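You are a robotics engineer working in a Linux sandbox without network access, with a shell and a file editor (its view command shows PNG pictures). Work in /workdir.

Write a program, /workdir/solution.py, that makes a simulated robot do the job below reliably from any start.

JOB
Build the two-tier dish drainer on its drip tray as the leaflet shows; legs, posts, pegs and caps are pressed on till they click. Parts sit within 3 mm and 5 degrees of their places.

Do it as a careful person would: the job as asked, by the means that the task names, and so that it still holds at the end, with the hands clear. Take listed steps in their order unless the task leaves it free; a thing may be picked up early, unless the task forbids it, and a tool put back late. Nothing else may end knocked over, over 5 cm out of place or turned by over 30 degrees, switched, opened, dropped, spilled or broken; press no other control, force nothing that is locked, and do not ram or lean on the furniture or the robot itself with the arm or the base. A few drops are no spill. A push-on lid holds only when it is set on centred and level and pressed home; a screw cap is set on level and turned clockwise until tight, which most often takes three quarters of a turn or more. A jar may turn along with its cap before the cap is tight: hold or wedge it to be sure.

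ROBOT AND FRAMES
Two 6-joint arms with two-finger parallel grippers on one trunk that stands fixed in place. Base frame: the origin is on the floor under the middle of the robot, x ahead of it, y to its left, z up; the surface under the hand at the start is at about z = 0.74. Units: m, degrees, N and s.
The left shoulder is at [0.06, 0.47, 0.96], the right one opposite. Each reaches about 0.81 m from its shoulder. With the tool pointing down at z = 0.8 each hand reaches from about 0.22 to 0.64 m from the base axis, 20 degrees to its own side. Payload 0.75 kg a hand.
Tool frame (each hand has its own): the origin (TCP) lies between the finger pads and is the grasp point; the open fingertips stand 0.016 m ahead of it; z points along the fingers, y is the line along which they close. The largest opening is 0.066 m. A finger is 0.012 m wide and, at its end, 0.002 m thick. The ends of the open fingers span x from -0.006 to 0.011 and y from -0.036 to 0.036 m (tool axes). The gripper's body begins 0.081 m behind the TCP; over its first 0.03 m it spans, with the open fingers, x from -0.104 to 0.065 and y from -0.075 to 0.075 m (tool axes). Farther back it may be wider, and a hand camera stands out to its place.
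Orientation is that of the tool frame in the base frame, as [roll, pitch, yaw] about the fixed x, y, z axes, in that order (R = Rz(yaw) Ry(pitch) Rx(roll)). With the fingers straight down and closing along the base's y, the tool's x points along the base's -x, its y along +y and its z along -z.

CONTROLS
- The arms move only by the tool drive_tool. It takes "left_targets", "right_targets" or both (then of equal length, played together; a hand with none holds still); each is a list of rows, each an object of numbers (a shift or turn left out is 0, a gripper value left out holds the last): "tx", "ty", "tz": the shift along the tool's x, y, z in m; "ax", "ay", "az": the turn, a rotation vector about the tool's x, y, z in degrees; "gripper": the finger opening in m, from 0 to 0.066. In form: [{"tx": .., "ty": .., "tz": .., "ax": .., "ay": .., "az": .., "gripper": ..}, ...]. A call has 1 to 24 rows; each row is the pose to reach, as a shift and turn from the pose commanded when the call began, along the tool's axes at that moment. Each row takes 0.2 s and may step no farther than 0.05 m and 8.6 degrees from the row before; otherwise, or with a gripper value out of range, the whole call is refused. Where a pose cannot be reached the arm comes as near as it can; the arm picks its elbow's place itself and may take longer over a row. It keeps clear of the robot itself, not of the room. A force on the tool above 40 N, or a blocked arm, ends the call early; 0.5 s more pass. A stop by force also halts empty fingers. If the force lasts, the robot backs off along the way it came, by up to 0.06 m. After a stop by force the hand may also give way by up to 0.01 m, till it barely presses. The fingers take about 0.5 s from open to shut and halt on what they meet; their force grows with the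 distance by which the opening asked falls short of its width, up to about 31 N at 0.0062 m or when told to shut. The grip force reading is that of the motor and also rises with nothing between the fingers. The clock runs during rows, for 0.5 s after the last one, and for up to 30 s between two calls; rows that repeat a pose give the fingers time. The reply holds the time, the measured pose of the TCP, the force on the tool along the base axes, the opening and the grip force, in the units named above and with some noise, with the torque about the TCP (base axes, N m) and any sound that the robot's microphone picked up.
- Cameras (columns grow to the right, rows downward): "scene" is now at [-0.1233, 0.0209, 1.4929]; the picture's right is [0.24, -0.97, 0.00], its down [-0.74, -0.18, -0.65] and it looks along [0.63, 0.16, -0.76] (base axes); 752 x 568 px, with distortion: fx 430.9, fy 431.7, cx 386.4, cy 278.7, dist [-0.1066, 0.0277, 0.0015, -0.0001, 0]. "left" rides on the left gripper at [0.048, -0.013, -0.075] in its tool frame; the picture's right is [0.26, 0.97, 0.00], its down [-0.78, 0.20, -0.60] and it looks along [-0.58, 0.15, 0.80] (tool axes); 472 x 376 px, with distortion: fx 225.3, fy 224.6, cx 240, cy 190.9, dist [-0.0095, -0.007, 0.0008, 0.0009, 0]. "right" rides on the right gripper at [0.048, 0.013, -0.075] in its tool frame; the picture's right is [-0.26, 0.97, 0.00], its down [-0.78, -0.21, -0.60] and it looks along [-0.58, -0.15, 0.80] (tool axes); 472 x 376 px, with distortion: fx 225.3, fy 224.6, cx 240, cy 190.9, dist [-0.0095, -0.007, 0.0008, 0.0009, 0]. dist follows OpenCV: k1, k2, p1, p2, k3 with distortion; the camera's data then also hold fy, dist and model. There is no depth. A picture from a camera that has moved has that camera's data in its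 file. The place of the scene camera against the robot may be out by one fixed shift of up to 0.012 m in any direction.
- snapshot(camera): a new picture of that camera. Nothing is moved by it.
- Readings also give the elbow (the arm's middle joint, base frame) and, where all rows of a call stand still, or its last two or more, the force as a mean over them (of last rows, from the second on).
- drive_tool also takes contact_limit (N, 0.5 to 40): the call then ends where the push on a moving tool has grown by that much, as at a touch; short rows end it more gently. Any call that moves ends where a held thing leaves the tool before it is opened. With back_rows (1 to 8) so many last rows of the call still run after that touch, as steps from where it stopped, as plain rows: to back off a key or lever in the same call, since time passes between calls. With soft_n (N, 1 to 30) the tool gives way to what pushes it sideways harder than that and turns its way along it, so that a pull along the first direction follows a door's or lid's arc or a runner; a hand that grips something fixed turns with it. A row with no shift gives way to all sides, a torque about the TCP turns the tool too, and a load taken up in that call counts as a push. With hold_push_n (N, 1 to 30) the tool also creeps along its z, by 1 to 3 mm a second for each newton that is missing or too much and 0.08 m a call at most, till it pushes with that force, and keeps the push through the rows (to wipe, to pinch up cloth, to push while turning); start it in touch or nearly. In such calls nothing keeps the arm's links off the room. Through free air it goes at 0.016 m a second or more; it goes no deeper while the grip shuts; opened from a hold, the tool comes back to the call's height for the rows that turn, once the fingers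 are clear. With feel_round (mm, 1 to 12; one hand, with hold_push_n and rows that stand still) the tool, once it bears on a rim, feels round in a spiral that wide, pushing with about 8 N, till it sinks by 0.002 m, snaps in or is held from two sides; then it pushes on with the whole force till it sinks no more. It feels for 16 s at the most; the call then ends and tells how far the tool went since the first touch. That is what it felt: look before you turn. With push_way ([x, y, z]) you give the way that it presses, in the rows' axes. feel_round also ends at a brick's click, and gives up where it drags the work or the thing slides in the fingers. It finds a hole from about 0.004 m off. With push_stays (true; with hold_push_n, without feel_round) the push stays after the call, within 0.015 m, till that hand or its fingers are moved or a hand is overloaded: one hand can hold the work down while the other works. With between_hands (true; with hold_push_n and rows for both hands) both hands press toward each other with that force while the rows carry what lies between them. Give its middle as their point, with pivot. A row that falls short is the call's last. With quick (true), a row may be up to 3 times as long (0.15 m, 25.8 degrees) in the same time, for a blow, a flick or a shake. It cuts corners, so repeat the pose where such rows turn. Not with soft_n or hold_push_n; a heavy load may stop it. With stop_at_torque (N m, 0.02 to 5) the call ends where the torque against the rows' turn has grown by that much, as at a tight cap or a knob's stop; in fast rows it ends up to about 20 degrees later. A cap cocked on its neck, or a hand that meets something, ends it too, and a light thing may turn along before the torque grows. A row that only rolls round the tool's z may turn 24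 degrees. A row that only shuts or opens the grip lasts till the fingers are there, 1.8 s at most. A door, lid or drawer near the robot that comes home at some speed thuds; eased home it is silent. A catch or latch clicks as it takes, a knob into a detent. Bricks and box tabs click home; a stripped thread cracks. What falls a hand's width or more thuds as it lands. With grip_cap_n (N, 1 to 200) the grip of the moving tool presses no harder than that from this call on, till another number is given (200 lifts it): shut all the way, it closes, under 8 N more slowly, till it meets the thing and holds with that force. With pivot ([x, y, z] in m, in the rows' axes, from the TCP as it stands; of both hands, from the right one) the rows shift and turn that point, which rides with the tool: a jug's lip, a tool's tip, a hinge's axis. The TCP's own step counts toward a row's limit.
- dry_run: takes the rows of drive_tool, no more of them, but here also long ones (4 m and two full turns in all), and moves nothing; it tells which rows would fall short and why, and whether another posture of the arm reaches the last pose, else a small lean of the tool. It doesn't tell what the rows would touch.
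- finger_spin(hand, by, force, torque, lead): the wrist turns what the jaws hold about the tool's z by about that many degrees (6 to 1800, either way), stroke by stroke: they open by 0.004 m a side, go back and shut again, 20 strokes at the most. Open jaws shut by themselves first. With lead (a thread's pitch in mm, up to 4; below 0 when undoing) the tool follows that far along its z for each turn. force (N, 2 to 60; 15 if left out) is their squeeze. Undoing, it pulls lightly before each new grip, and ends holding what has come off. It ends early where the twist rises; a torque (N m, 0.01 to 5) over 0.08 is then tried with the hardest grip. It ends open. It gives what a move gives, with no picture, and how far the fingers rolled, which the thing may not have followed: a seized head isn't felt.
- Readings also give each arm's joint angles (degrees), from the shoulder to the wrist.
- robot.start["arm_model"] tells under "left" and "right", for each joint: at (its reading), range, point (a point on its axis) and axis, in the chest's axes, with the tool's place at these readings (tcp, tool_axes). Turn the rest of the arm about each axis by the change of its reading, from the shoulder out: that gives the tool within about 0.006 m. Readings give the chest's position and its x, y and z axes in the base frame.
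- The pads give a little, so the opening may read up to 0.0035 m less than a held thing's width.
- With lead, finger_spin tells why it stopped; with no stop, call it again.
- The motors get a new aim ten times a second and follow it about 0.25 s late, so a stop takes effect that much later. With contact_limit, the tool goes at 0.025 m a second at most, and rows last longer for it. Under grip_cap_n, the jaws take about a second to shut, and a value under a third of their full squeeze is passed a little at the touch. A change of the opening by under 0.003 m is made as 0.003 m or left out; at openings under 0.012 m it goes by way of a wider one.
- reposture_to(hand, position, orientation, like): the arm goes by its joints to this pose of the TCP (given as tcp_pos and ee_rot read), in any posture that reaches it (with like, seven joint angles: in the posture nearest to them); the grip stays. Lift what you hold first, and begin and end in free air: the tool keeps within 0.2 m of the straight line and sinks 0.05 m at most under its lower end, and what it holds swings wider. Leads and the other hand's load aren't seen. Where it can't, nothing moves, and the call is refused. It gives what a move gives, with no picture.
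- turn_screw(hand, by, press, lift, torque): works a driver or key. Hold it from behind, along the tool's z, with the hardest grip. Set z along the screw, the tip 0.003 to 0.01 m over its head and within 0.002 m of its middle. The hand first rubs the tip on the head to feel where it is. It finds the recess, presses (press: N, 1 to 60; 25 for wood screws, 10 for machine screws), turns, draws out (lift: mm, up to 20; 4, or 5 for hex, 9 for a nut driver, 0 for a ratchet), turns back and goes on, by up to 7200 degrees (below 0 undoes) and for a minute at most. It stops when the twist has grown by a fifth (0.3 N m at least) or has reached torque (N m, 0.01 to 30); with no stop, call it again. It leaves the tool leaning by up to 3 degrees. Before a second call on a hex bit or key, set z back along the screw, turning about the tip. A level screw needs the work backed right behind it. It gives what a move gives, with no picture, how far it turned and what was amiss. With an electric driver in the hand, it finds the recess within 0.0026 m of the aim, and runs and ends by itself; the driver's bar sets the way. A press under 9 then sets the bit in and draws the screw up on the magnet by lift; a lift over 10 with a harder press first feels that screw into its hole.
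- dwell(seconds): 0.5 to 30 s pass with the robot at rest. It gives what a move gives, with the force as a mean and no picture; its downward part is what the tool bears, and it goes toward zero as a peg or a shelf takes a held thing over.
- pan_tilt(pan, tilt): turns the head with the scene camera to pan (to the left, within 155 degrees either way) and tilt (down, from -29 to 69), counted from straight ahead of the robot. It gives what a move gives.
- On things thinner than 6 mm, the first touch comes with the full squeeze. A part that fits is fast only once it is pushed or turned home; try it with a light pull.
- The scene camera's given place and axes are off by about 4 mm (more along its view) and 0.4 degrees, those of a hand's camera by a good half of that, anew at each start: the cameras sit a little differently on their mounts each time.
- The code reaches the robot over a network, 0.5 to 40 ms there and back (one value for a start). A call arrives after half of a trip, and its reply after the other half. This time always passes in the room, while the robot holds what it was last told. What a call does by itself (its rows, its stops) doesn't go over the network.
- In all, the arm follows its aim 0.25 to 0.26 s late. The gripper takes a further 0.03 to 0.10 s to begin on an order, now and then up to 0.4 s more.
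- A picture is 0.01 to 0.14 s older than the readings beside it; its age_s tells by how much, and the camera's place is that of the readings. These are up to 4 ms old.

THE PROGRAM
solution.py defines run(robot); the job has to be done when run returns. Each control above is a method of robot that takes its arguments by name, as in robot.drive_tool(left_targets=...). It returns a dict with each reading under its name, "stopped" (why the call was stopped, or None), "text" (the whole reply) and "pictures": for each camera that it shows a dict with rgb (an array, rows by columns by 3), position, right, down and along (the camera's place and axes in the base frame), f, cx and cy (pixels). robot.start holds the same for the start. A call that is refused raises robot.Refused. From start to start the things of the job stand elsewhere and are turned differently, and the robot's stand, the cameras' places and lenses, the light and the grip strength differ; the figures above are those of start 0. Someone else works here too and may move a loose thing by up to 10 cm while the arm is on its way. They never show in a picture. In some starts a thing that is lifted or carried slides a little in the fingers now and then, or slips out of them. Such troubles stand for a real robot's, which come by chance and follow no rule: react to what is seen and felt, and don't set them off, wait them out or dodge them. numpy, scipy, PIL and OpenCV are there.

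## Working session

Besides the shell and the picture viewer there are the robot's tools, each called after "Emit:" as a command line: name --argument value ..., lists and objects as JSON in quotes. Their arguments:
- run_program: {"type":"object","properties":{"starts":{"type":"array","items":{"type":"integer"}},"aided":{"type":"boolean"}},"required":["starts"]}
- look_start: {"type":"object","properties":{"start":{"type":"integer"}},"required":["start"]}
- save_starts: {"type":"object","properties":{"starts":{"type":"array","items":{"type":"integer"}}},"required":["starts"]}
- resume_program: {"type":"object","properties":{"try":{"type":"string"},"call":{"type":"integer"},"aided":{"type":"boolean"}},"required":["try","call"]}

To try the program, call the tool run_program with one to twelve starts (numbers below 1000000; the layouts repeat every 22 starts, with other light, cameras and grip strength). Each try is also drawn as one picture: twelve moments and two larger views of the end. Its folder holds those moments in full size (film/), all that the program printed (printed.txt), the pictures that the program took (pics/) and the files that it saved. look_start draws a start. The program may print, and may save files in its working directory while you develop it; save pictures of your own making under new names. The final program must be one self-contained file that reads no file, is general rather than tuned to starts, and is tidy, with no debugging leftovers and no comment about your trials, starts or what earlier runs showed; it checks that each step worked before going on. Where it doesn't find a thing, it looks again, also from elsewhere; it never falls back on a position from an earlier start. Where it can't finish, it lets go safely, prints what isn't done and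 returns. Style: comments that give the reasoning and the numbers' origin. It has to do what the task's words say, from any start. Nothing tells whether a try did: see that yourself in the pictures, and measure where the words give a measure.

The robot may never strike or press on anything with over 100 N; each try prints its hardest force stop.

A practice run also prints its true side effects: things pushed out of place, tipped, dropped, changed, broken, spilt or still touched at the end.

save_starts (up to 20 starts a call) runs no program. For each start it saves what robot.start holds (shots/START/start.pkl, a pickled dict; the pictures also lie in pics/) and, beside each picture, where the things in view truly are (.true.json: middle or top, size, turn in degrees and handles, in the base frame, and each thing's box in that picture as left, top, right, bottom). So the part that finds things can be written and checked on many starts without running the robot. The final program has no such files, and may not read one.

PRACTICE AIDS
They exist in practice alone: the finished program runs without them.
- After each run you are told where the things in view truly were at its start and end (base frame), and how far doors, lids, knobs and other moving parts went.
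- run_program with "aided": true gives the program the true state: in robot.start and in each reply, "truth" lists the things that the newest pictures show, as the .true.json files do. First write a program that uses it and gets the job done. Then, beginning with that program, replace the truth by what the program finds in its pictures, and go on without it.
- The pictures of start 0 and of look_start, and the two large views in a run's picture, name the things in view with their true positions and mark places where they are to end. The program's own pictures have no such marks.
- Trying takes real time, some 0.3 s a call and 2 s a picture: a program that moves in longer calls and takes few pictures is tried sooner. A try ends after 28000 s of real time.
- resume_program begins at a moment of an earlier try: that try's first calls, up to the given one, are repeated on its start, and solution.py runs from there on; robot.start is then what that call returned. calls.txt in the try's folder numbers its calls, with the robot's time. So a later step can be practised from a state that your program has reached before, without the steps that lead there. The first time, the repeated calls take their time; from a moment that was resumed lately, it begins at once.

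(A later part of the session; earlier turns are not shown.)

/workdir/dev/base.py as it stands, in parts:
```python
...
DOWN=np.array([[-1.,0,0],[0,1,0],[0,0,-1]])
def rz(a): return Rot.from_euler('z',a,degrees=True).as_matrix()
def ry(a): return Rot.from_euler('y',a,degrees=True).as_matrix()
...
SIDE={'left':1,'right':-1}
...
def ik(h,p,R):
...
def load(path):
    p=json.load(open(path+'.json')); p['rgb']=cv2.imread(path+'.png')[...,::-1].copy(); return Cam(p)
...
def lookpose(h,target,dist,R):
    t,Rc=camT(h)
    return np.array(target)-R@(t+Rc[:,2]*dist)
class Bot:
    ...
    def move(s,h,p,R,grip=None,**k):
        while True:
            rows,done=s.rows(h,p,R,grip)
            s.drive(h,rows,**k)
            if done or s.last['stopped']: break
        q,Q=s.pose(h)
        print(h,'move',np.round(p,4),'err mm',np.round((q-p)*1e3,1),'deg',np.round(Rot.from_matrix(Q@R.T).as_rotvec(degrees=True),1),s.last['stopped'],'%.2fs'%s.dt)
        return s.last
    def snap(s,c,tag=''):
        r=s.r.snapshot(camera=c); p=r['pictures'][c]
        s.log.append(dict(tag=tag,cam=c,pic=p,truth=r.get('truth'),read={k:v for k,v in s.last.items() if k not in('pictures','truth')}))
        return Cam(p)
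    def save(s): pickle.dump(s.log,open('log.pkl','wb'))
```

```bash
cd /workdir; cat > solution.py <<'E'
import sys,os
sys.path.insert(0,'/workdir/dev')
from base import *
def run(robot):
    b=Bot(robot)
    b.move('right',[0.35,-0.35,1.0],DOWN)
    def leaf(u,v): return np.array([0.73+0.15*v,0.344-0.36*u,0.74+0.26*v])
    for u,v,d in ((.5,.6,.3),(.15,.85,.19),(.45,.85,.19),(.8,.85,.2),(.8,.6,.2),(.45,.6,.19),(.15,.6,.19),(.3,.45,.21),(.7,.45,.22)):
        R=rz(-25)@ry(-20)@DOWN
        p=lookpose('left',leaf(u,v),d,R)
        s=ik('left',p,R); print(s)
        if s is None or s[1]>0.6: R=rz(-25)@ry(-40)@DOWN; p=lookpose('left',leaf(u,v),d,R); print(ik('left',p,R))
        b.move('left',p,R)
        b.snap('left')
    b.snap('scene')
    b.save()
E
```

```text
(no output)
```

Emit:
run_program --starts '[0]' --aided true

```text
start 0: the program ran to its end; ended at 13 s after 20 calls; force stops 0; side effects: none; picture: runs/004_start0/film.png
truly, at the start (base frame, m): drip tray middle [0.491, 0.179, 0.751], turned -91.0 degrees; cutlery cup middle [0.644, 0.093, 0.783], turned 125.0 degrees; plate tier middle [0.403, 0.526, 0.761], turned 126.0 degrees; glass tier middle [0.441, -0.165, 0.761], turned -87.0 degrees; short leg middle [0.656, 0.198, 0.75], turned 177.0 degrees; long post middle [0.629, 0.491, 0.801], turned -92.0 degrees; corner cap middle [0.3, 0.1, 0.751], turned 44.0 degrees; short leg middle [0.335, 0.199, 0.75], turned 133.0 degrees; long post middle [0.626, 0.433, 0.801], turned -92.0 degrees; corner cap middle [0.372, 0.257, 0.751], turned -95.0 degrees; short leg middle [0.271, 0.313, 0.75], turned 4.0 degrees; long post middle [0.623, 0.375, 0.801], turned -92.0 degrees; corner cap middle [0.314, -0.02, 0.751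], turned -174.0 degrees; short leg middle [0.347, 0.308, 0.75], turned -21.0 degrees; long post middle [0.621, 0.317, 0.801], turned -92.0 degrees; corner cap middle [0.26, -0.028, 0.751], turned -169.0 degrees
truly, at the end (base frame, m): drip tray middle [0.491, 0.179, 0.751], turned -91.0 degrees; cutlery cup middle [0.644, 0.093, 0.783], turned 125.0 degrees; plate tier middle [0.403, 0.526, 0.761], turned 126.0 degrees; glass tier middle [0.441, -0.165, 0.761], turned -87.0 degrees; short leg middle [0.656, 0.198, 0.75], turned 177.0 degrees; corner cap middle [0.3, 0.1, 0.751], turned 44.0 degrees; short leg middle [0.335, 0.199, 0.75], turned 133.0 degrees; long post middle [0.626, 0.433, 0.801], turned -92.0 degrees; corner cap middle [0.372, 0.257, 0.751], turned -95.0 degrees; short leg middle [0.271, 0.313, 0.75], turned 4.0 degrees; long post middle [0.623, 0.375, 0.801], turned -92.0 degrees; corner cap middle [0.314, -0.02, 0.751], turned -174.0 degrees; short leg middle [0.347, 0.308, 0.75], turned -21.0 degrees; long post middle [0.621, 0.317, 0.801], turned -92.0 degrees; corner cap middle [0.26, -0.028, 0.751], turned -169.0 degrees; drying peg middle [0.635, -0.182, 0.75], turned 7.0 degrees
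right move [ 0.35 -0.35  1.  ] err mm [-0.8  1.3 -0.4] deg [ 0.6  0.3 -0. ] None 2.16s
None
(array([23.68743836, 30.15803763, 78.14486254,  1.60501141, 31.71455677,
       -2.37099914]), np.float64(0.5057432625698896))
left move [0.6227 0.2199 0.942 ] err mm [-8.   0.3 -3.7] deg [0.4 1.  0. ] None 2.05s
None
None
left move [0.7628 0.3166 0.9804] err mm [-14.8 -16.4   4.3] deg [-0.6 -1.1 -0.1] None 1.68s
None
None
left move [0.7628 0.2086 0.9804] err mm [-15.2  89.4 -10.9] deg [-0.2  0.2 -0.1] None 0.89s
None
None
left move [0.7534 0.0853 0.9828] err mm [ -8.4 206.7  -6.3] deg [-0.3 -0.1 -0.1] None 0.87s
None
None
left move [0.7159 0.0853 0.9178] err mm [ 20.8 157.1  46.7] deg [-0.3 -0.5 -0.5] None 1.32s
None
(array([20.67643382, 58.30109086, 31.35438921,  3.6016304 , 50.48051609,
       -5.60830305]), np.float64(0.596655099847671))
left move [0.7253 0.2086 0.9154] err mm [  0.4   1.4 -14.9] deg [0.4 0.9 0. ] None 1.01s
None
(array([ 10.24032394,  47.5972676 ,  51.91889397,  14.08373033,
        42.296612  , -21.92296987]), np.float64(0.5682542767420141))
left move [0.7253 0.3166 0.9154] err mm [ 0.7  4.1 -3. ] deg [-0.4  0.5  1.1] None 1.25s
None
(array([ 16.23182324,  42.81180828,  67.68745548,  11.19543053,
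        30.3093812 , -16.43493233]), np.float64(0.5340453533976629))
left move [0.6841 0.2679 0.8812] err mm [-1.6 -5.3  0.6] deg [ 0.4 -0.4 -1.1] None 1.12s
None
(array([30.11871151, 54.90461424, 44.05739223, -4.98899068, 41.25847946,
        7.6800313 ]), np.float64(0.5813291919367695))
left move [0.6748 0.1266 0.8837] err mm [ 0.3  1.4 15.3] deg [-0.2 -1.1  0.2] None 1.50s
```

```bash
cd /workdir; cat > dev/mont.py <<'E'
import sys,cv2,numpy as np
def mont(ims,out,cols=3,scale=1.0,rot=False):
    ims=[cv2.resize(i[::-1,::-1] if rot else i,None,fx=scale,fy=scale,interpolation=cv2.INTER_CUBIC) for i in ims]
    h=max(i.shape[0] for i in ims); w=max(i.shape[1] for i in ims); rows=(len(ims)+cols-1)//cols
    W=np.zeros((rows*h,cols*w,3),np.uint8)
    for k,i in enumerate(ims): W[k//cols*h:k//cols*h+i.shape[0],k%cols*w:k%cols*w+i.shape[1]]=i
    cv2.imwrite(out,W)
if __name__=='__main__':
    out,cols,scale,rot=sys.argv[1],int(sys.argv[2]),float(sys.argv[3]),int(sys.argv[4])
    ims=[]
    for f in sys.argv[5:]:
        i=cv2.imread(f)
        if rot: i=i[::-1,::-1].copy()
        cv2.putText(i,f.split('/')[-1][:-4],(3,12),0,0.4,(0,0,255),1); ims.append(i)
    mont(ims,out,cols,scale)
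E
ls runs/004_start0/pics; python3 dev/mont.py /tmp/a.png 3 1.0 1 $(ls runs/004_start0/pics/*left.png | tail -n +2)
```

```text
000_left.json
000_left.png
000_right.json
000_right.png
000_scene.json
000_scene.png
003_left.json
003_left.png
006_left.json
006_left.png
008_left.json
008_left.png
010_left.json
010_left.png
012_left.json
012_left.png
014_left.json
014_left.png
016_left.json
016_left.png
019_left.json
019_left.png
021_left.json
021_left.png
022_scene.json
022_scene.png
```

View /tmp/a.png

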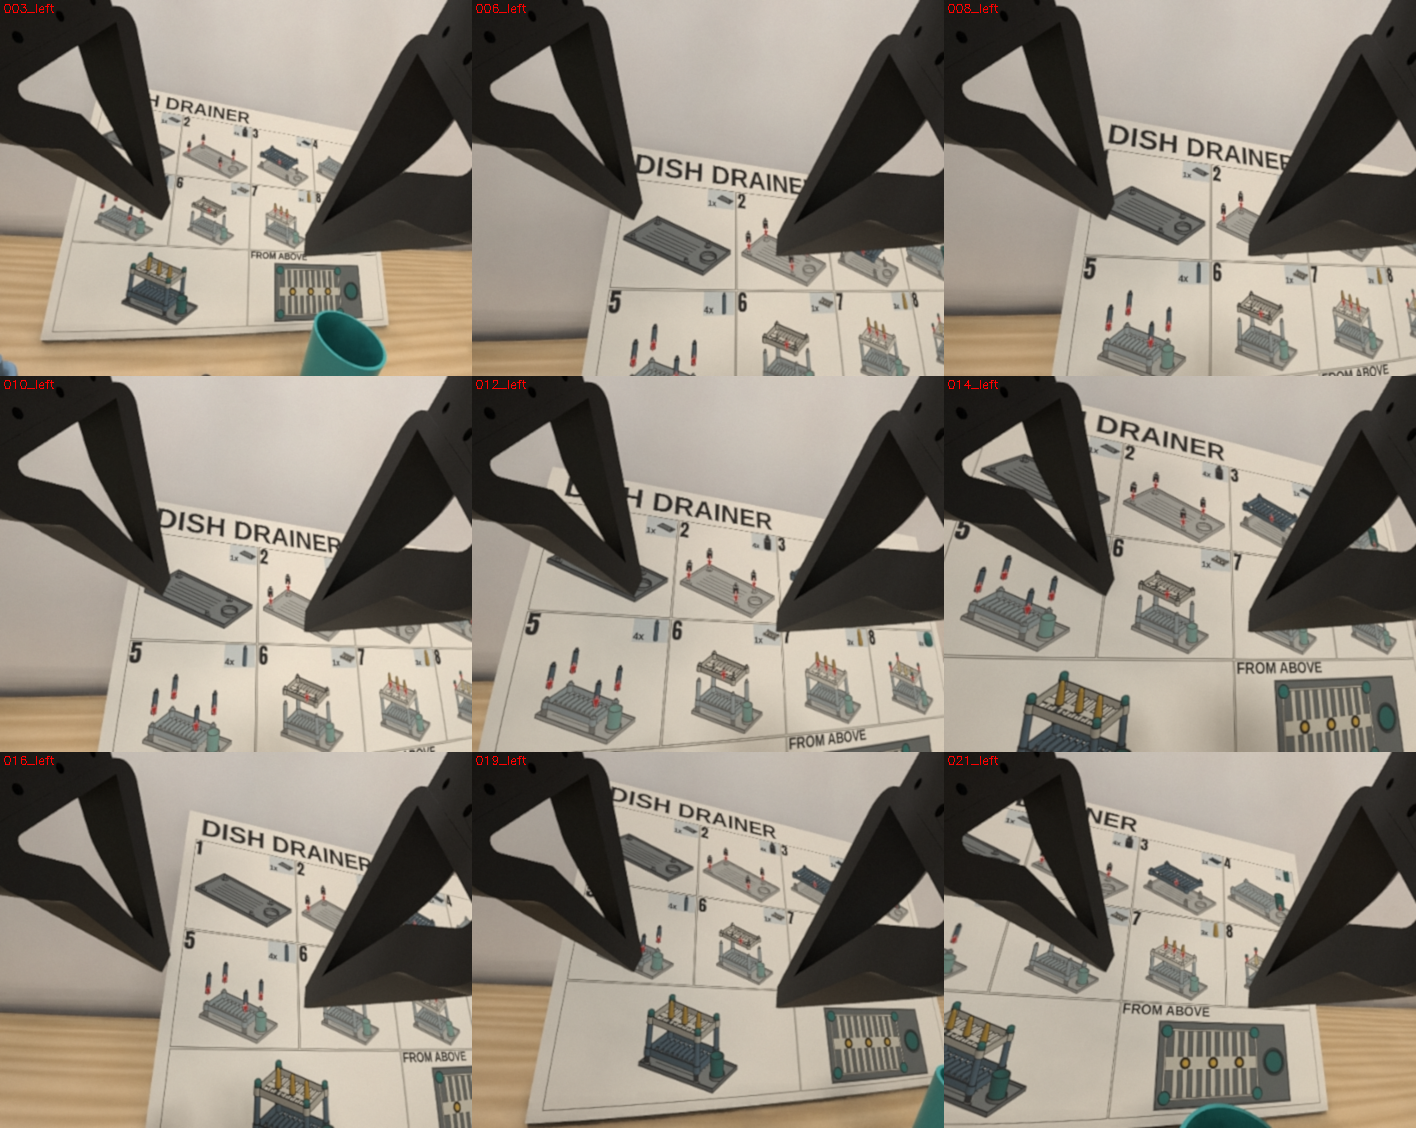

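```bash
cd /workdir; python3 -c "
import cv2,sys
sys.path.insert(0,'dev')
from mont import mont
f=lambda n:cv2.imread(f'runs/004_start0/pics/{n:03d}_left.png')[::-1,::-1]
mont([f(12)[150:376,40:340],f(21)[100:326,150:450],f(19)[170:376,150:450],f(14)[50:276,0:300]],'/tmp/a.png',2,2.6)"
```

```text
(no output)
```

View /tmp/a.png

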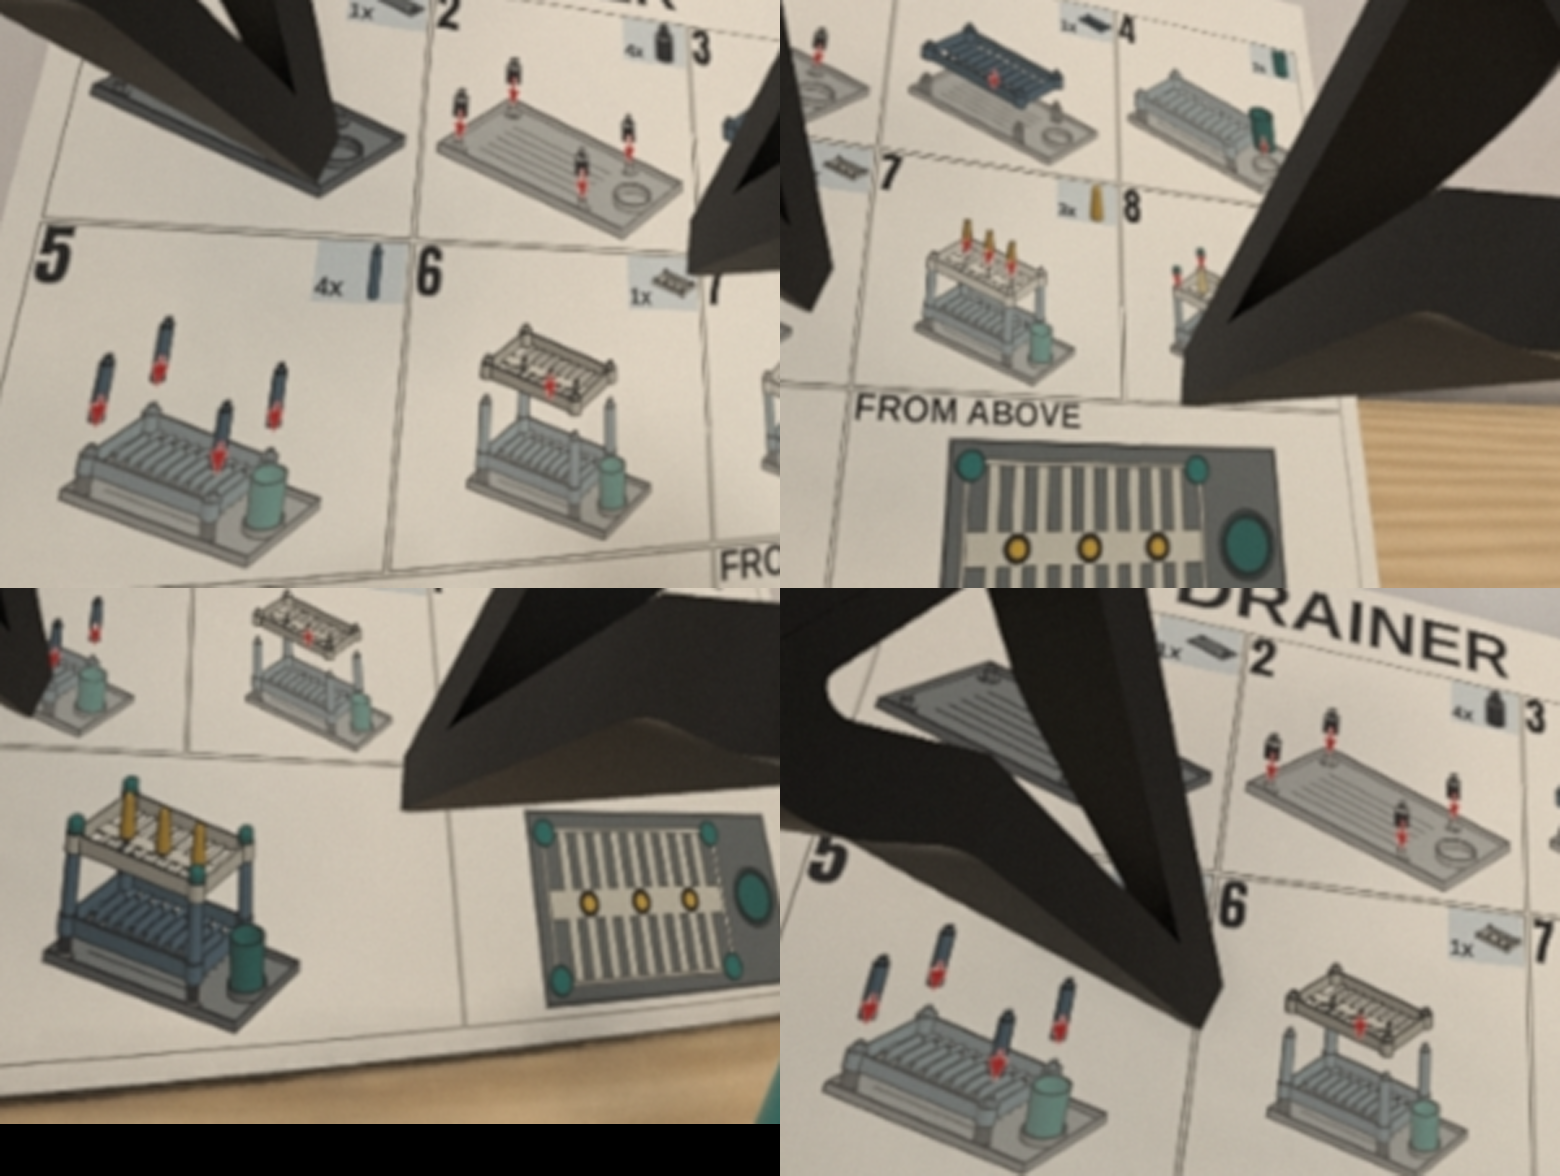

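```bash
cd /workdir; cat >> dev/base.py <<'E'
def toolR(h,target,tilt,spin=0,lean=0):
    s=SIDE[h]; hd=np.degrees(np.arctan2(target[1]-0.47*s,target[0]-0.06))
    return rz(hd+lean)@ry(-tilt)@DOWN@rz(spin)
def viewpose(h,target,R,pt=(0.012,0,0.04)):
    return np.array(target)-R@np.array(pt)
E
cat > solution.py <<'E'
import sys,os
sys.path.insert(0,'/workdir/dev')
from base import *
def run(robot):
    b=Bot(robot)
    b.move('right',[0.35,-0.35,1.0],DOWN)
    def look(h,t,tilt,spin,d,tag):
        R=toolR(h,t,tilt,spin); p=viewpose(h,t,R,(0.0-0.15*d,0,d))
        s=ik(h,p,R); print(tag,s)
        if s is None: return
        b.move(h,p,R); b.snap(h,tag)
    look('left',[.491,.25,.75],0,0,.16,'tray')
    look('left',[.43,.32,.75],0,0,.06,'stud')
    look('left',[.43,.32,.75],25,0,.06,'stud')
    look('left',[.491,.1,.75],25,0,.12,'ring')
    look('left',[.347,.308,.75],0,0,.06,'leg')
    look('left',[.347,.308,.75],30,0,.06,'leg')
    look('left',[.335,.199,.75],30,0,.05,'leg')
    look('left',[.372,.257,.75],30,0,.05,'cap')
    look('left',[.403,.526,.78],0,0,.14,'plate')
    look('left',[.403,.526,.78],0,50,.08,'plate')
    look('left',[.38,.43,.78],25,0,.06,'plate')
    look('left',[.58,.40,.85],25,0,.05,'posts')
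    b.move('left',[0.35,0.45,1.0],DOWN)
    look('right',[.441,-.165,.78],0,0,.14,'glass')
    look('right',[.441,-.165,.78],20,0,.07,'glass')
    look('right',[.39,-.26,.78],25,0,.05,'glass')
    look('right',[.635,-.182,.76],35,0,.06,'peg')
    look('right',[.56,-.30,.76],25,0,.06,'peg')
    look('right',[.56,-.04,.76],35,0,.06,'peg')
    b.snap('scene')
    b.save()
E
```

```text
(no output)
```

Emit:
run_program --starts '[0]' --aided true

```text
start 0: the program ran to its end; ended at 30 s after 39 calls; force stops 0; side effects: none; picture: runs/005_start0/film.png
truly, at the start (base frame, m): drip tray middle [0.491, 0.179, 0.751], turned -91.0 degrees; cutlery cup middle [0.644, 0.093, 0.783], turned 125.0 degrees; plate tier middle [0.403, 0.526, 0.761], turned 126.0 degrees; glass tier middle [0.441, -0.165, 0.761], turned -87.0 degrees; short leg middle [0.656, 0.198, 0.75], turned 177.0 degrees; long post middle [0.629, 0.491, 0.801], turned -92.0 degrees; corner cap middle [0.3, 0.1, 0.751], turned 44.0 degrees; short leg middle [0.335, 0.199, 0.75], turned 133.0 degrees; long post middle [0.626, 0.433, 0.801], turned -92.0 degrees; corner cap middle [0.372, 0.257, 0.751], turned -95.0 degrees; short leg middle [0.271, 0.313, 0.75], turned 4.0 degrees; long post middle [0.623, 0.375, 0.801], turned -92.0 degrees; corner cap middle [0.314, -0.02, 0.751], turned -174.0 degrees; short leg middle [0.347, 0.308, 0.75], turned -21.0 degrees; long post middle [0.621, 0.317, 0.801], turned -92.0 degrees; corner cap middle [0.26, -0.028, 0.751], turned -169.0 degrees
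truly, at the end (base frame, m): drip tray middle [0.491, 0.179, 0.751], turned -91.0 degrees; cutlery cup middle [0.644, 0.093, 0.783], turned 125.0 degrees; plate tier middle [0.403, 0.526, 0.761], turned 126.0 degrees; glass tier middle [0.441, -0.165, 0.761], turned -87.0 degrees; short leg middle [0.656, 0.198, 0.75], turned 177.0 degrees; long post middle [0.629, 0.491, 0.801], turned -92.0 degrees; corner cap middle [0.3, 0.1, 0.751], turned 44.0 degrees; short leg middle [0.335, 0.199, 0.75], turned 133.0 degrees; long post middle [0.626, 0.433, 0.801], turned -92.0 degrees; corner cap middle [0.372, 0.257, 0.751], turned -95.0 degrees; short leg middle [0.271, 0.313, 0.75], turned 4.0 degrees; long post middle [0.623, 0.375, 0.801], turned -92.0 degrees; corner cap middle [0.314, -0.02, 0.751], turned -174.0 degrees; short leg middle [0.347, 0.308, 0.75], turned -21.0 degrees; long post middle [0.621, 0.317, 0.801], turned -92.0 degrees; corner cap middle [0.26, -0.028, 0.751], turned -169.0 degrees
6,
        6.21792958e+01,  5.06028090e-15]), np.float64(0.3635015167689506))
left move [0.3823 0.5226 0.92  ] err mm [ -32.5 -232.4 -122.5] deg [ -5.8 -27.6 -39.5] None 1.15s
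plate (array([-1.08221065e+01,  8.89710285e+00,  1.19753755e+02,  6.36110936e-15,
        5.13491417e+01, -5.15495047e+01]), np.float64(0.35427052263765224))
left move [0.3939 0.5338 0.86  ] err mm [ -45.2 -240.7  -62. ] deg [-16.1 -21.8   9.7] None 0.83s
plate (array([ 7.12501635e+00, -3.58425895e+00,  1.50569386e+02, -2.26773297e-14,
        8.01487291e+00,  2.97680407e-14]), np.float64(0.210977980141155))
left move [0.3467 0.4342 0.8306] err mm [ 1.8 -1.5  0.3] deg [-0.7 -0.2  0. ] None 1.22s
posts (array([ 7.66680426e+00,  1.87941687e+01,  1.01537901e+02,  1.13616004e-15,
        3.46679308e+01, -2.23529997e-15]), np.float64(0.4276035084862207))
left move [0.5523 0.4037 0.8921] err mm [-6.2  3.9 -1.5] deg [-0.   0.6  0.4] None 1.62s
left move [0.35 0.45 1.  ] err mm [ 6.3 -1.2 -0.4] deg [ 0.2 -0.6 -0.7] None 1.60s
glass (array([ 3.86781429e+01,  2.47598341e+01,  8.22097028e+01, -6.16541908e-16,
        7.30304631e+01,  7.71469404e-15]), np.float64(0.49359222309780443))
right move [ 0.4246 -0.1781  0.92  ] err mm [-1.1 -4.4  2.9] deg [-0.3 -0.1 -0.7] None 1.56s
glass (array([ 3.86781429e+01,  1.94245723e+01,  1.10638871e+02,  1.56191405e-15,
        2.99365562e+01, -1.28373442e-15]), np.float64(0.39220247044235085))
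right move [ 0.4146 -0.1861  0.8422] err mm [ 4.7  2.9 -4.6] deg [-0.6  0.7  0.2] None 1.12s
glass (array([ 3.24711923e+01,  8.70412756e+00,  1.35814325e+02,  6.15273988e-15,
        1.04815473e+01, -4.07154182e-15]), np.float64(0.28214391960613955))
right move [ 0.3664 -0.275   0.8221] err mm [-0.   3.9  1. ] deg [ 0.4 -0.5  0.7] None 1.35s
peg (array([ 2.66048952e+01,  4.16729306e+01,  8.43886646e+01,  1.41345631e-14,
        1.89384048e+01, -1.89698631e-14]), np.float64(0.4868220214296157))
right move [ 0.5976 -0.2007  0.804 ] err mm [-6.6 -1.4  2.2] deg [0.2 0.1 0.2] None 2.22s
peg (array([ 1.87780332e+01,  2.76563884e+01,  1.05783321e+02,  1.25415312e-14,
        2.15602902e+01, -2.00681782e-14]), np.float64(0.4114117489841026))
right move [ 0.5283 -0.3108  0.8106] err mm [ 6.5  1.7 -8.1] deg [ 0.3  0.1 -0.4] None 1.79s
peg (array([ 4.06955310e+01,  4.43497564e+01,  7.90146204e+01,  8.07633290e-15,
        2.16356231e+01, -1.03386880e-14]), np.float64(0.5031962830014198))
right move [ 0.5283 -0.0672  0.804 ] err mm [-2.  -6.3  5.9] deg [-0.6 -0.1 -0.2] None 2.24s
```

```bash
cd /workdir; grep move runs/005_start0/printed.txt | head -12; python3 dev/mont.py /tmp/a.png 3 1.2 1 $(ls runs/005_start0/pics/*left.png | tail -n +2); python3 dev/mont.py /tmp/b.png 3 1.2 1 $(ls runs/005_start0/pics/*right.png | tail -n +2)
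```

```text
right move [ 0.35 -0.35  1.  ] err mm [-0.9  0.6 -0.7] deg [ 0.6  0.4 -0. ] None 2.19s
left move [0.4696 0.2609 0.91  ] err mm [-5.5  0.4 -0.2] deg [0.3 0.6 0.2] None 1.56s
left move [0.4217 0.3234 0.81  ] err mm [ 7.5 -5.6  1.7] deg [-0.5 -0.5 -0.4] None 1.59s
left move [0.3989 0.3326 0.8006] err mm [ 0.9  0.6 -3. ] deg [ 0.4  0.5 -0.3] None 1.36s
left move [0.4401 0.1437 0.8511] err mm [-0.7  7.5  2.1] deg [ 0.  -0.3  1.1] None 1.98s
left move [0.3392 0.3124 0.81  ] err mm [ 6.6 -4.9 -3.6] deg [-0.2 -0.1 -0.5] None 1.69s
left move [0.3141 0.3266 0.7975] err mm [-0.3  0.9  2.1] deg [-0.1 -0.  -0.2] None 1.44s
left move [0.3126 0.2211 0.7896] err mm [-2.3  5.   0.9] deg [ 0.2 -0.2  0.5] None 1.34s
left move [0.346  0.2748 0.7896] err mm [ 2.7 -5.5  1.6] deg [-0.4 -0.6 -0.4] None 1.22s
left move [0.3823 0.5226 0.92  ] err mm [ -32.5 -232.4 -122.5] deg [ -5.8 -27.6 -39.5] None 1.15s
left move [0.3939 0.5338 0.86  ] err mm [ -45.2 -240.7  -62. ] deg [-16.1 -21.8   9.7] None 0.83s
left move [0.3467 0.4342 0.8306] err mm [ 1.8 -1.5  0.3] deg [-0.7 -0.2  0. ] None 1.22s
```

View /tmp/a.png

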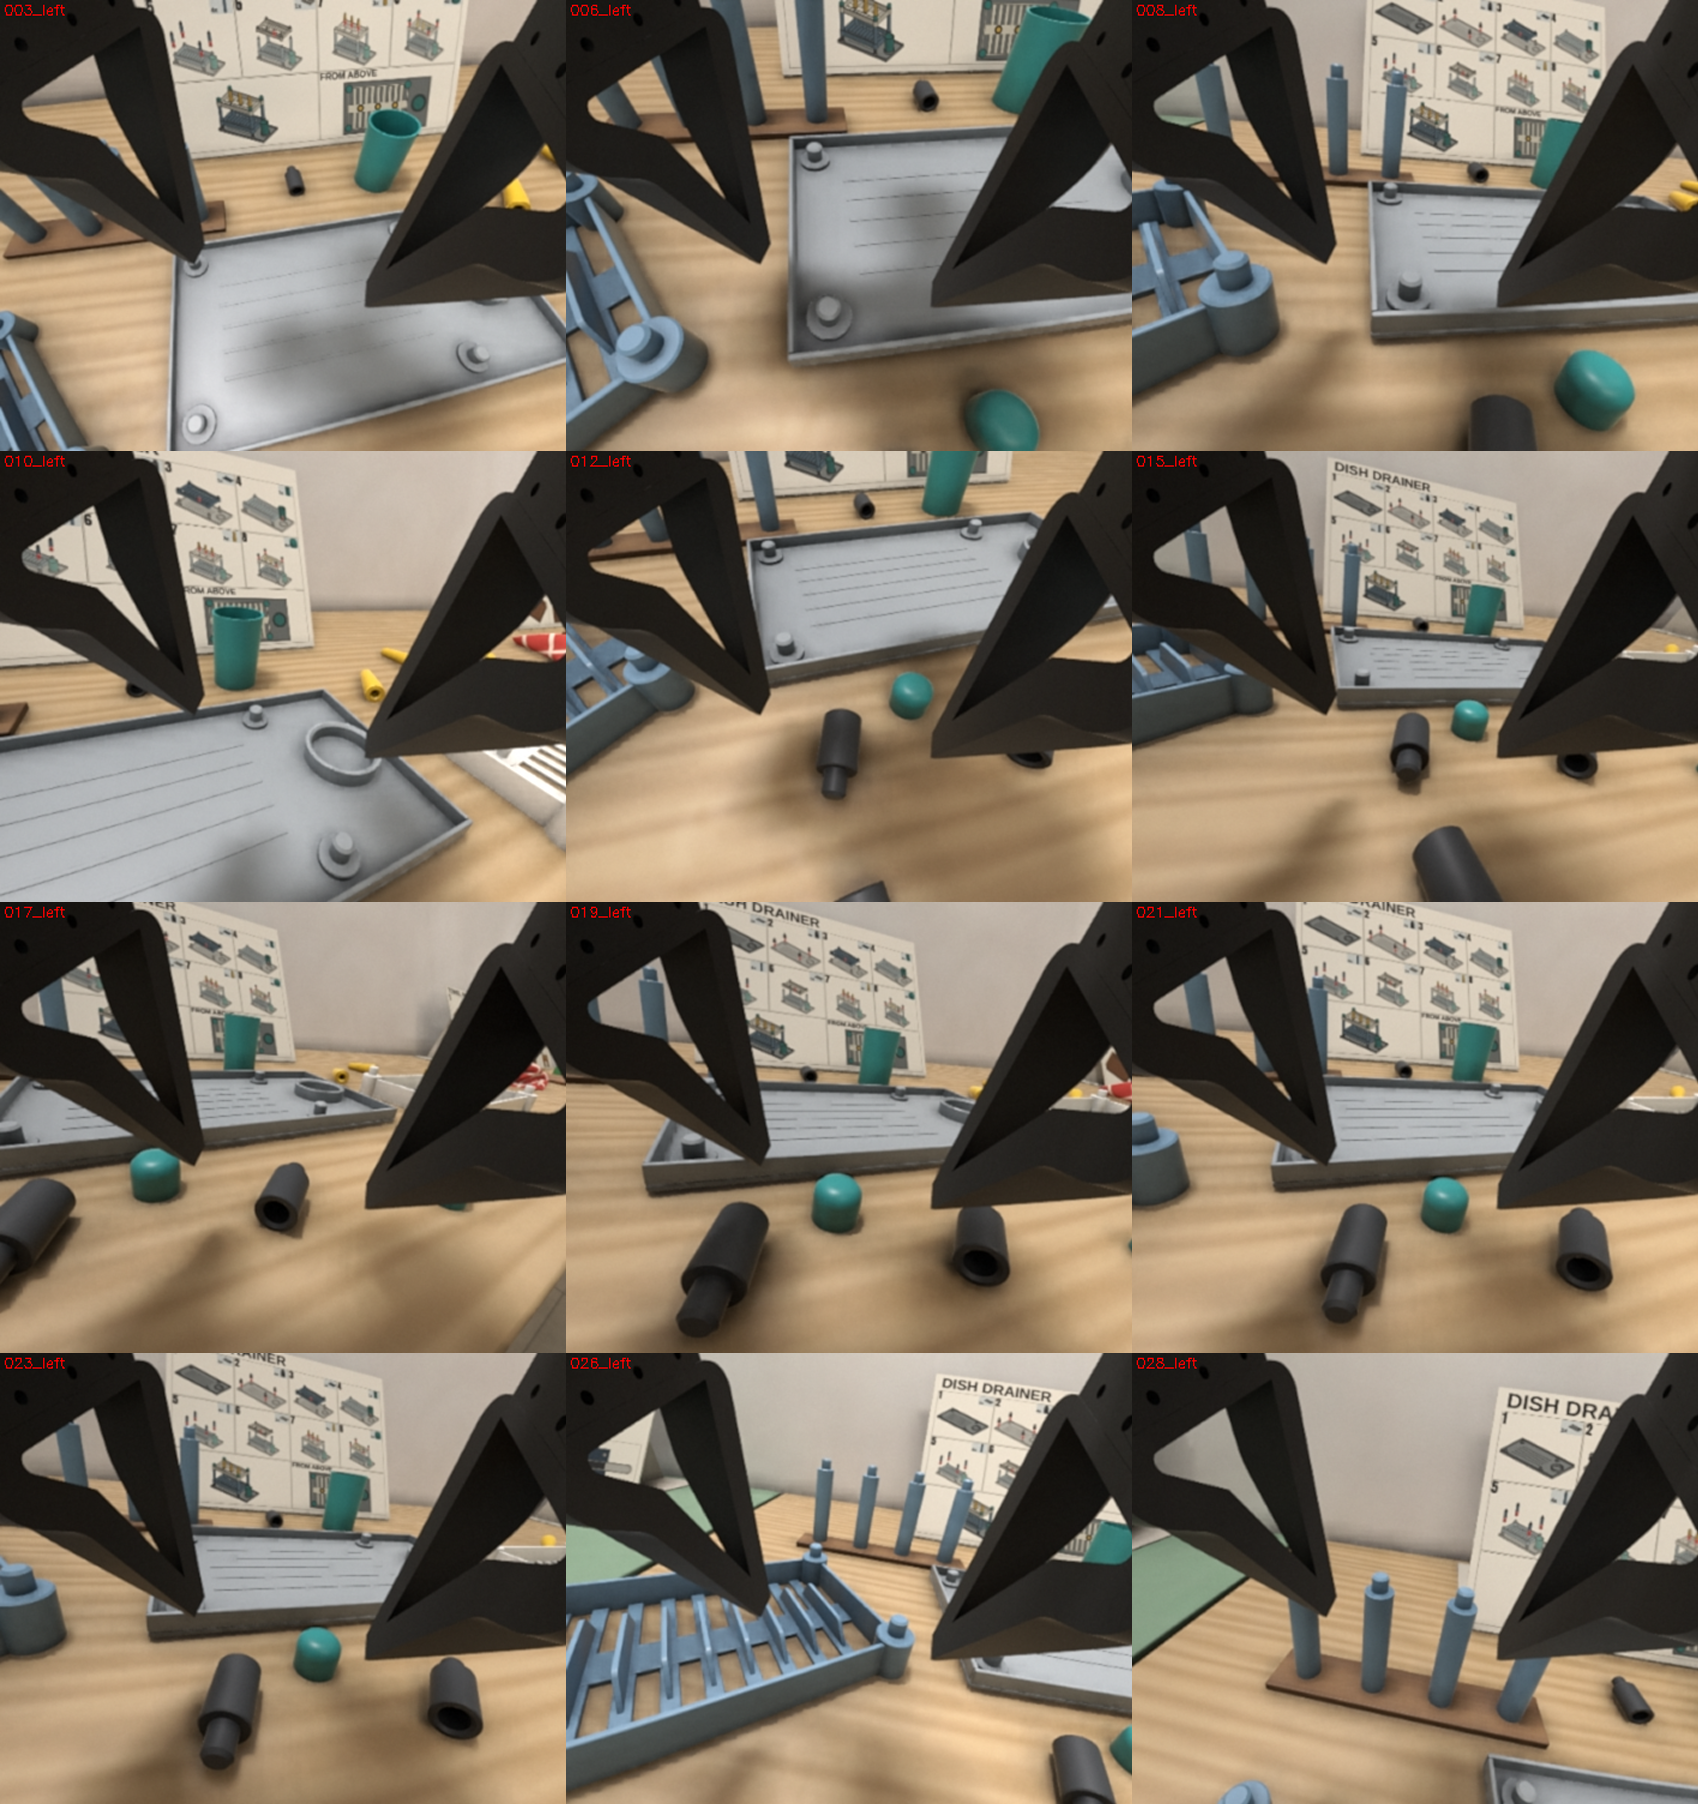

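View /tmp/b.png

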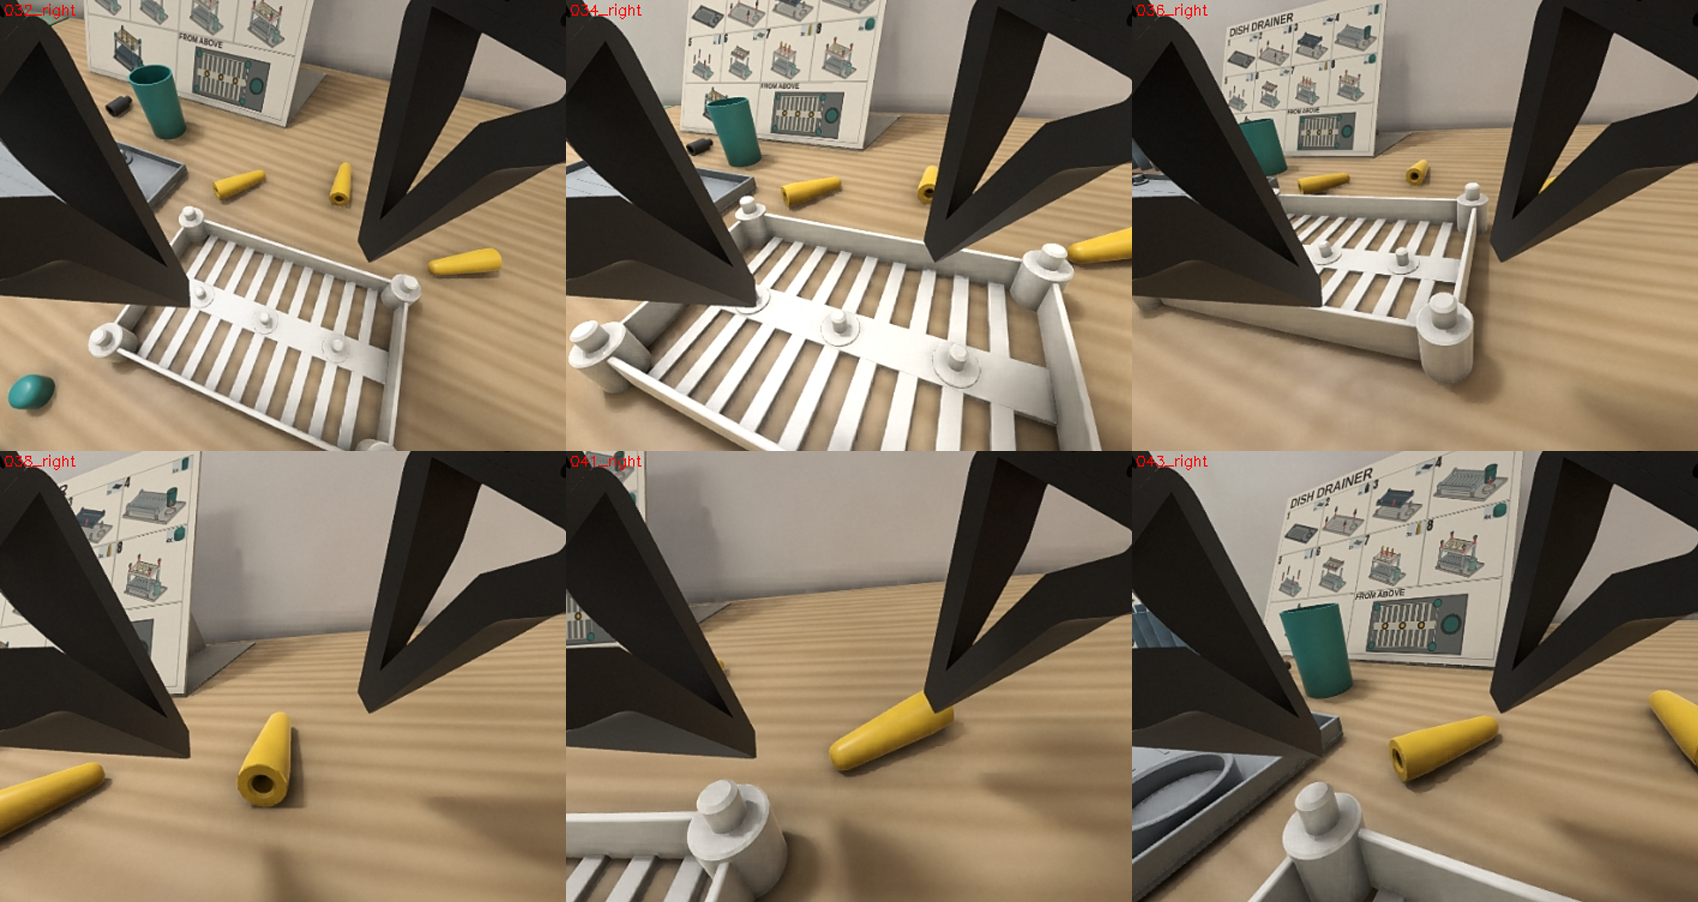

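```bash
cd /workdir; python3 -c "
import pickle
L=pickle.load(open('runs/005_start0/log.pkl','rb'))
for i in (7,8,9): print(L[i]['read']['text'][:900]);print()
for l in L:
  for t in l['truth']:
    if 'peg' in t['name']: print(l['tag'],t)
" | cut -c1-400 | head -70
```

```text
time: 13.8
left_tcp_pos: [0.3487, 0.2693, 0.7912]
left_ee_rot: [180.0, 30.7, 145.3]
left_contact_force: [1.1, 0.8, 0.4]
left_wrist_torque: [0.03, 0.03, 0.01]
left_opening: 0.0659
left_finger_force: 0.1
left_joint angles: [34.8, 13.7, 0.0, 142.6, 0.3, -6.9, -0.3]
left_elbow: [0.166, 0.3971, 1.2371]
right_tcp_pos: [0.3479, -0.3497, 0.9987]
right_ee_rot: [179.3, -0.4, -180.0]
right_contact_force: [1.0, 0.6, -0.5]
right_wrist_torque: [-0.03, 0.0, -0.02]
right_opening: 0.0659
right_finger_force: 0.2
right_joint angles: [22.1, -7.5, 0.0, 110.4, 0.9, 77.3, 21.9]
right_elbow: [0.0791, -0.462, 1.265]
left joints allow a turn about the tool's z of: [180.0, -180.0]
chest position: [0.0, -0.0002, 0.96]
chest axes: [[1.0, 0.0, 0.0], [0.0, 1.0, 0.0], [0.0, 0.0, 1.0]]
head pan, tilt: [14.0, 49.4]

time: 14.9
left_tcp_pos: [0.3498, 0.2902, 0.7975]
left_ee_rot: [-179.5, 27.6, 149.1]
left_contact_force: [1.0, -1.0, -2.8]
left_wrist_torque: [-0.02, -0.01, -0.02]
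left_opening: 0.0659
left_finger_force: 0.1
left_joint angles: [31.8, 10.9, 0.0, 142.8, -3.8, -1.2, 4.5]
left_elbow: [0.158, 0.4089, 1.2431]
left hand out of reach, approached as far as the arm can: row 1 (row 1: the arm can't take that pose from this posture; short by 0.01 m and 2.0 degrees)
right_tcp_pos: [0.3478, -0.3497, 0.9987]
right_ee_rot: [179.3, -0.4, -180.0]
right_contact_force: [0.5, 1.0, -0.7]
right_wrist_torque: [-0.03, -0.01, -0.01]
right_opening: 0.0659
right_finger_force: 0.1
right_joint angles: [22.1, -7.5, 0.0, 110.4, 0.9, 77.3, 21.9]
right_elbow: [0.0791, -0.462, 1.265]
left joints allow a turn about the tool's z of: [260.0, -200.0]
chest position: [0.0, -0.0002, 0.96]
chest axes: [[1.0, 0.0, 0.0], [0.0, 1.0

time: 15.7
left_tcp_pos: [0.3487, 0.2931, 0.798]
left_ee_rot: [-179.7, 27.1, 149.2]
left_contact_force: [0.7, -0.3, -2.0]
left_wrist_torque: [-0.03, -0.03, -0.04]
left_opening: 0.0659
left_finger_force: 0.1
left_joint angles: [31.5, 10.5, 0.0, 142.8, -5.1, -0.3, 5.7]
left_elbow: [0.1572, 0.4109, 1.2439]
left hand out of reach, approached as far as the arm can: row 1 (row 1: the arm can't take that pose from this posture; short by 0.033 m and 4.0 degrees)
right_tcp_pos: [0.3478, -0.3498, 0.9987]
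right_ee_rot: [179.3, -0.4, -180.0]
right_contact_force: [1.9, 0.0, -0.2]
right_wrist_torque: [0.02, -0.02, -0.03]
right_opening: 0.0659
right_finger_force: 0.0
right_joint angles: [22.1, -7.5, 0.0, 110.4, 0.9, 77.3, 21.9]
right_elbow: [0.0791, -0.462, 1.265]
left joints allow a turn about the tool's z of: [300.0, -250.0]
chest position: [0.0, -0.0002, 0.96]
chest axes: [[1.0, 0.0, 0.0], [0.0, 1.0
```

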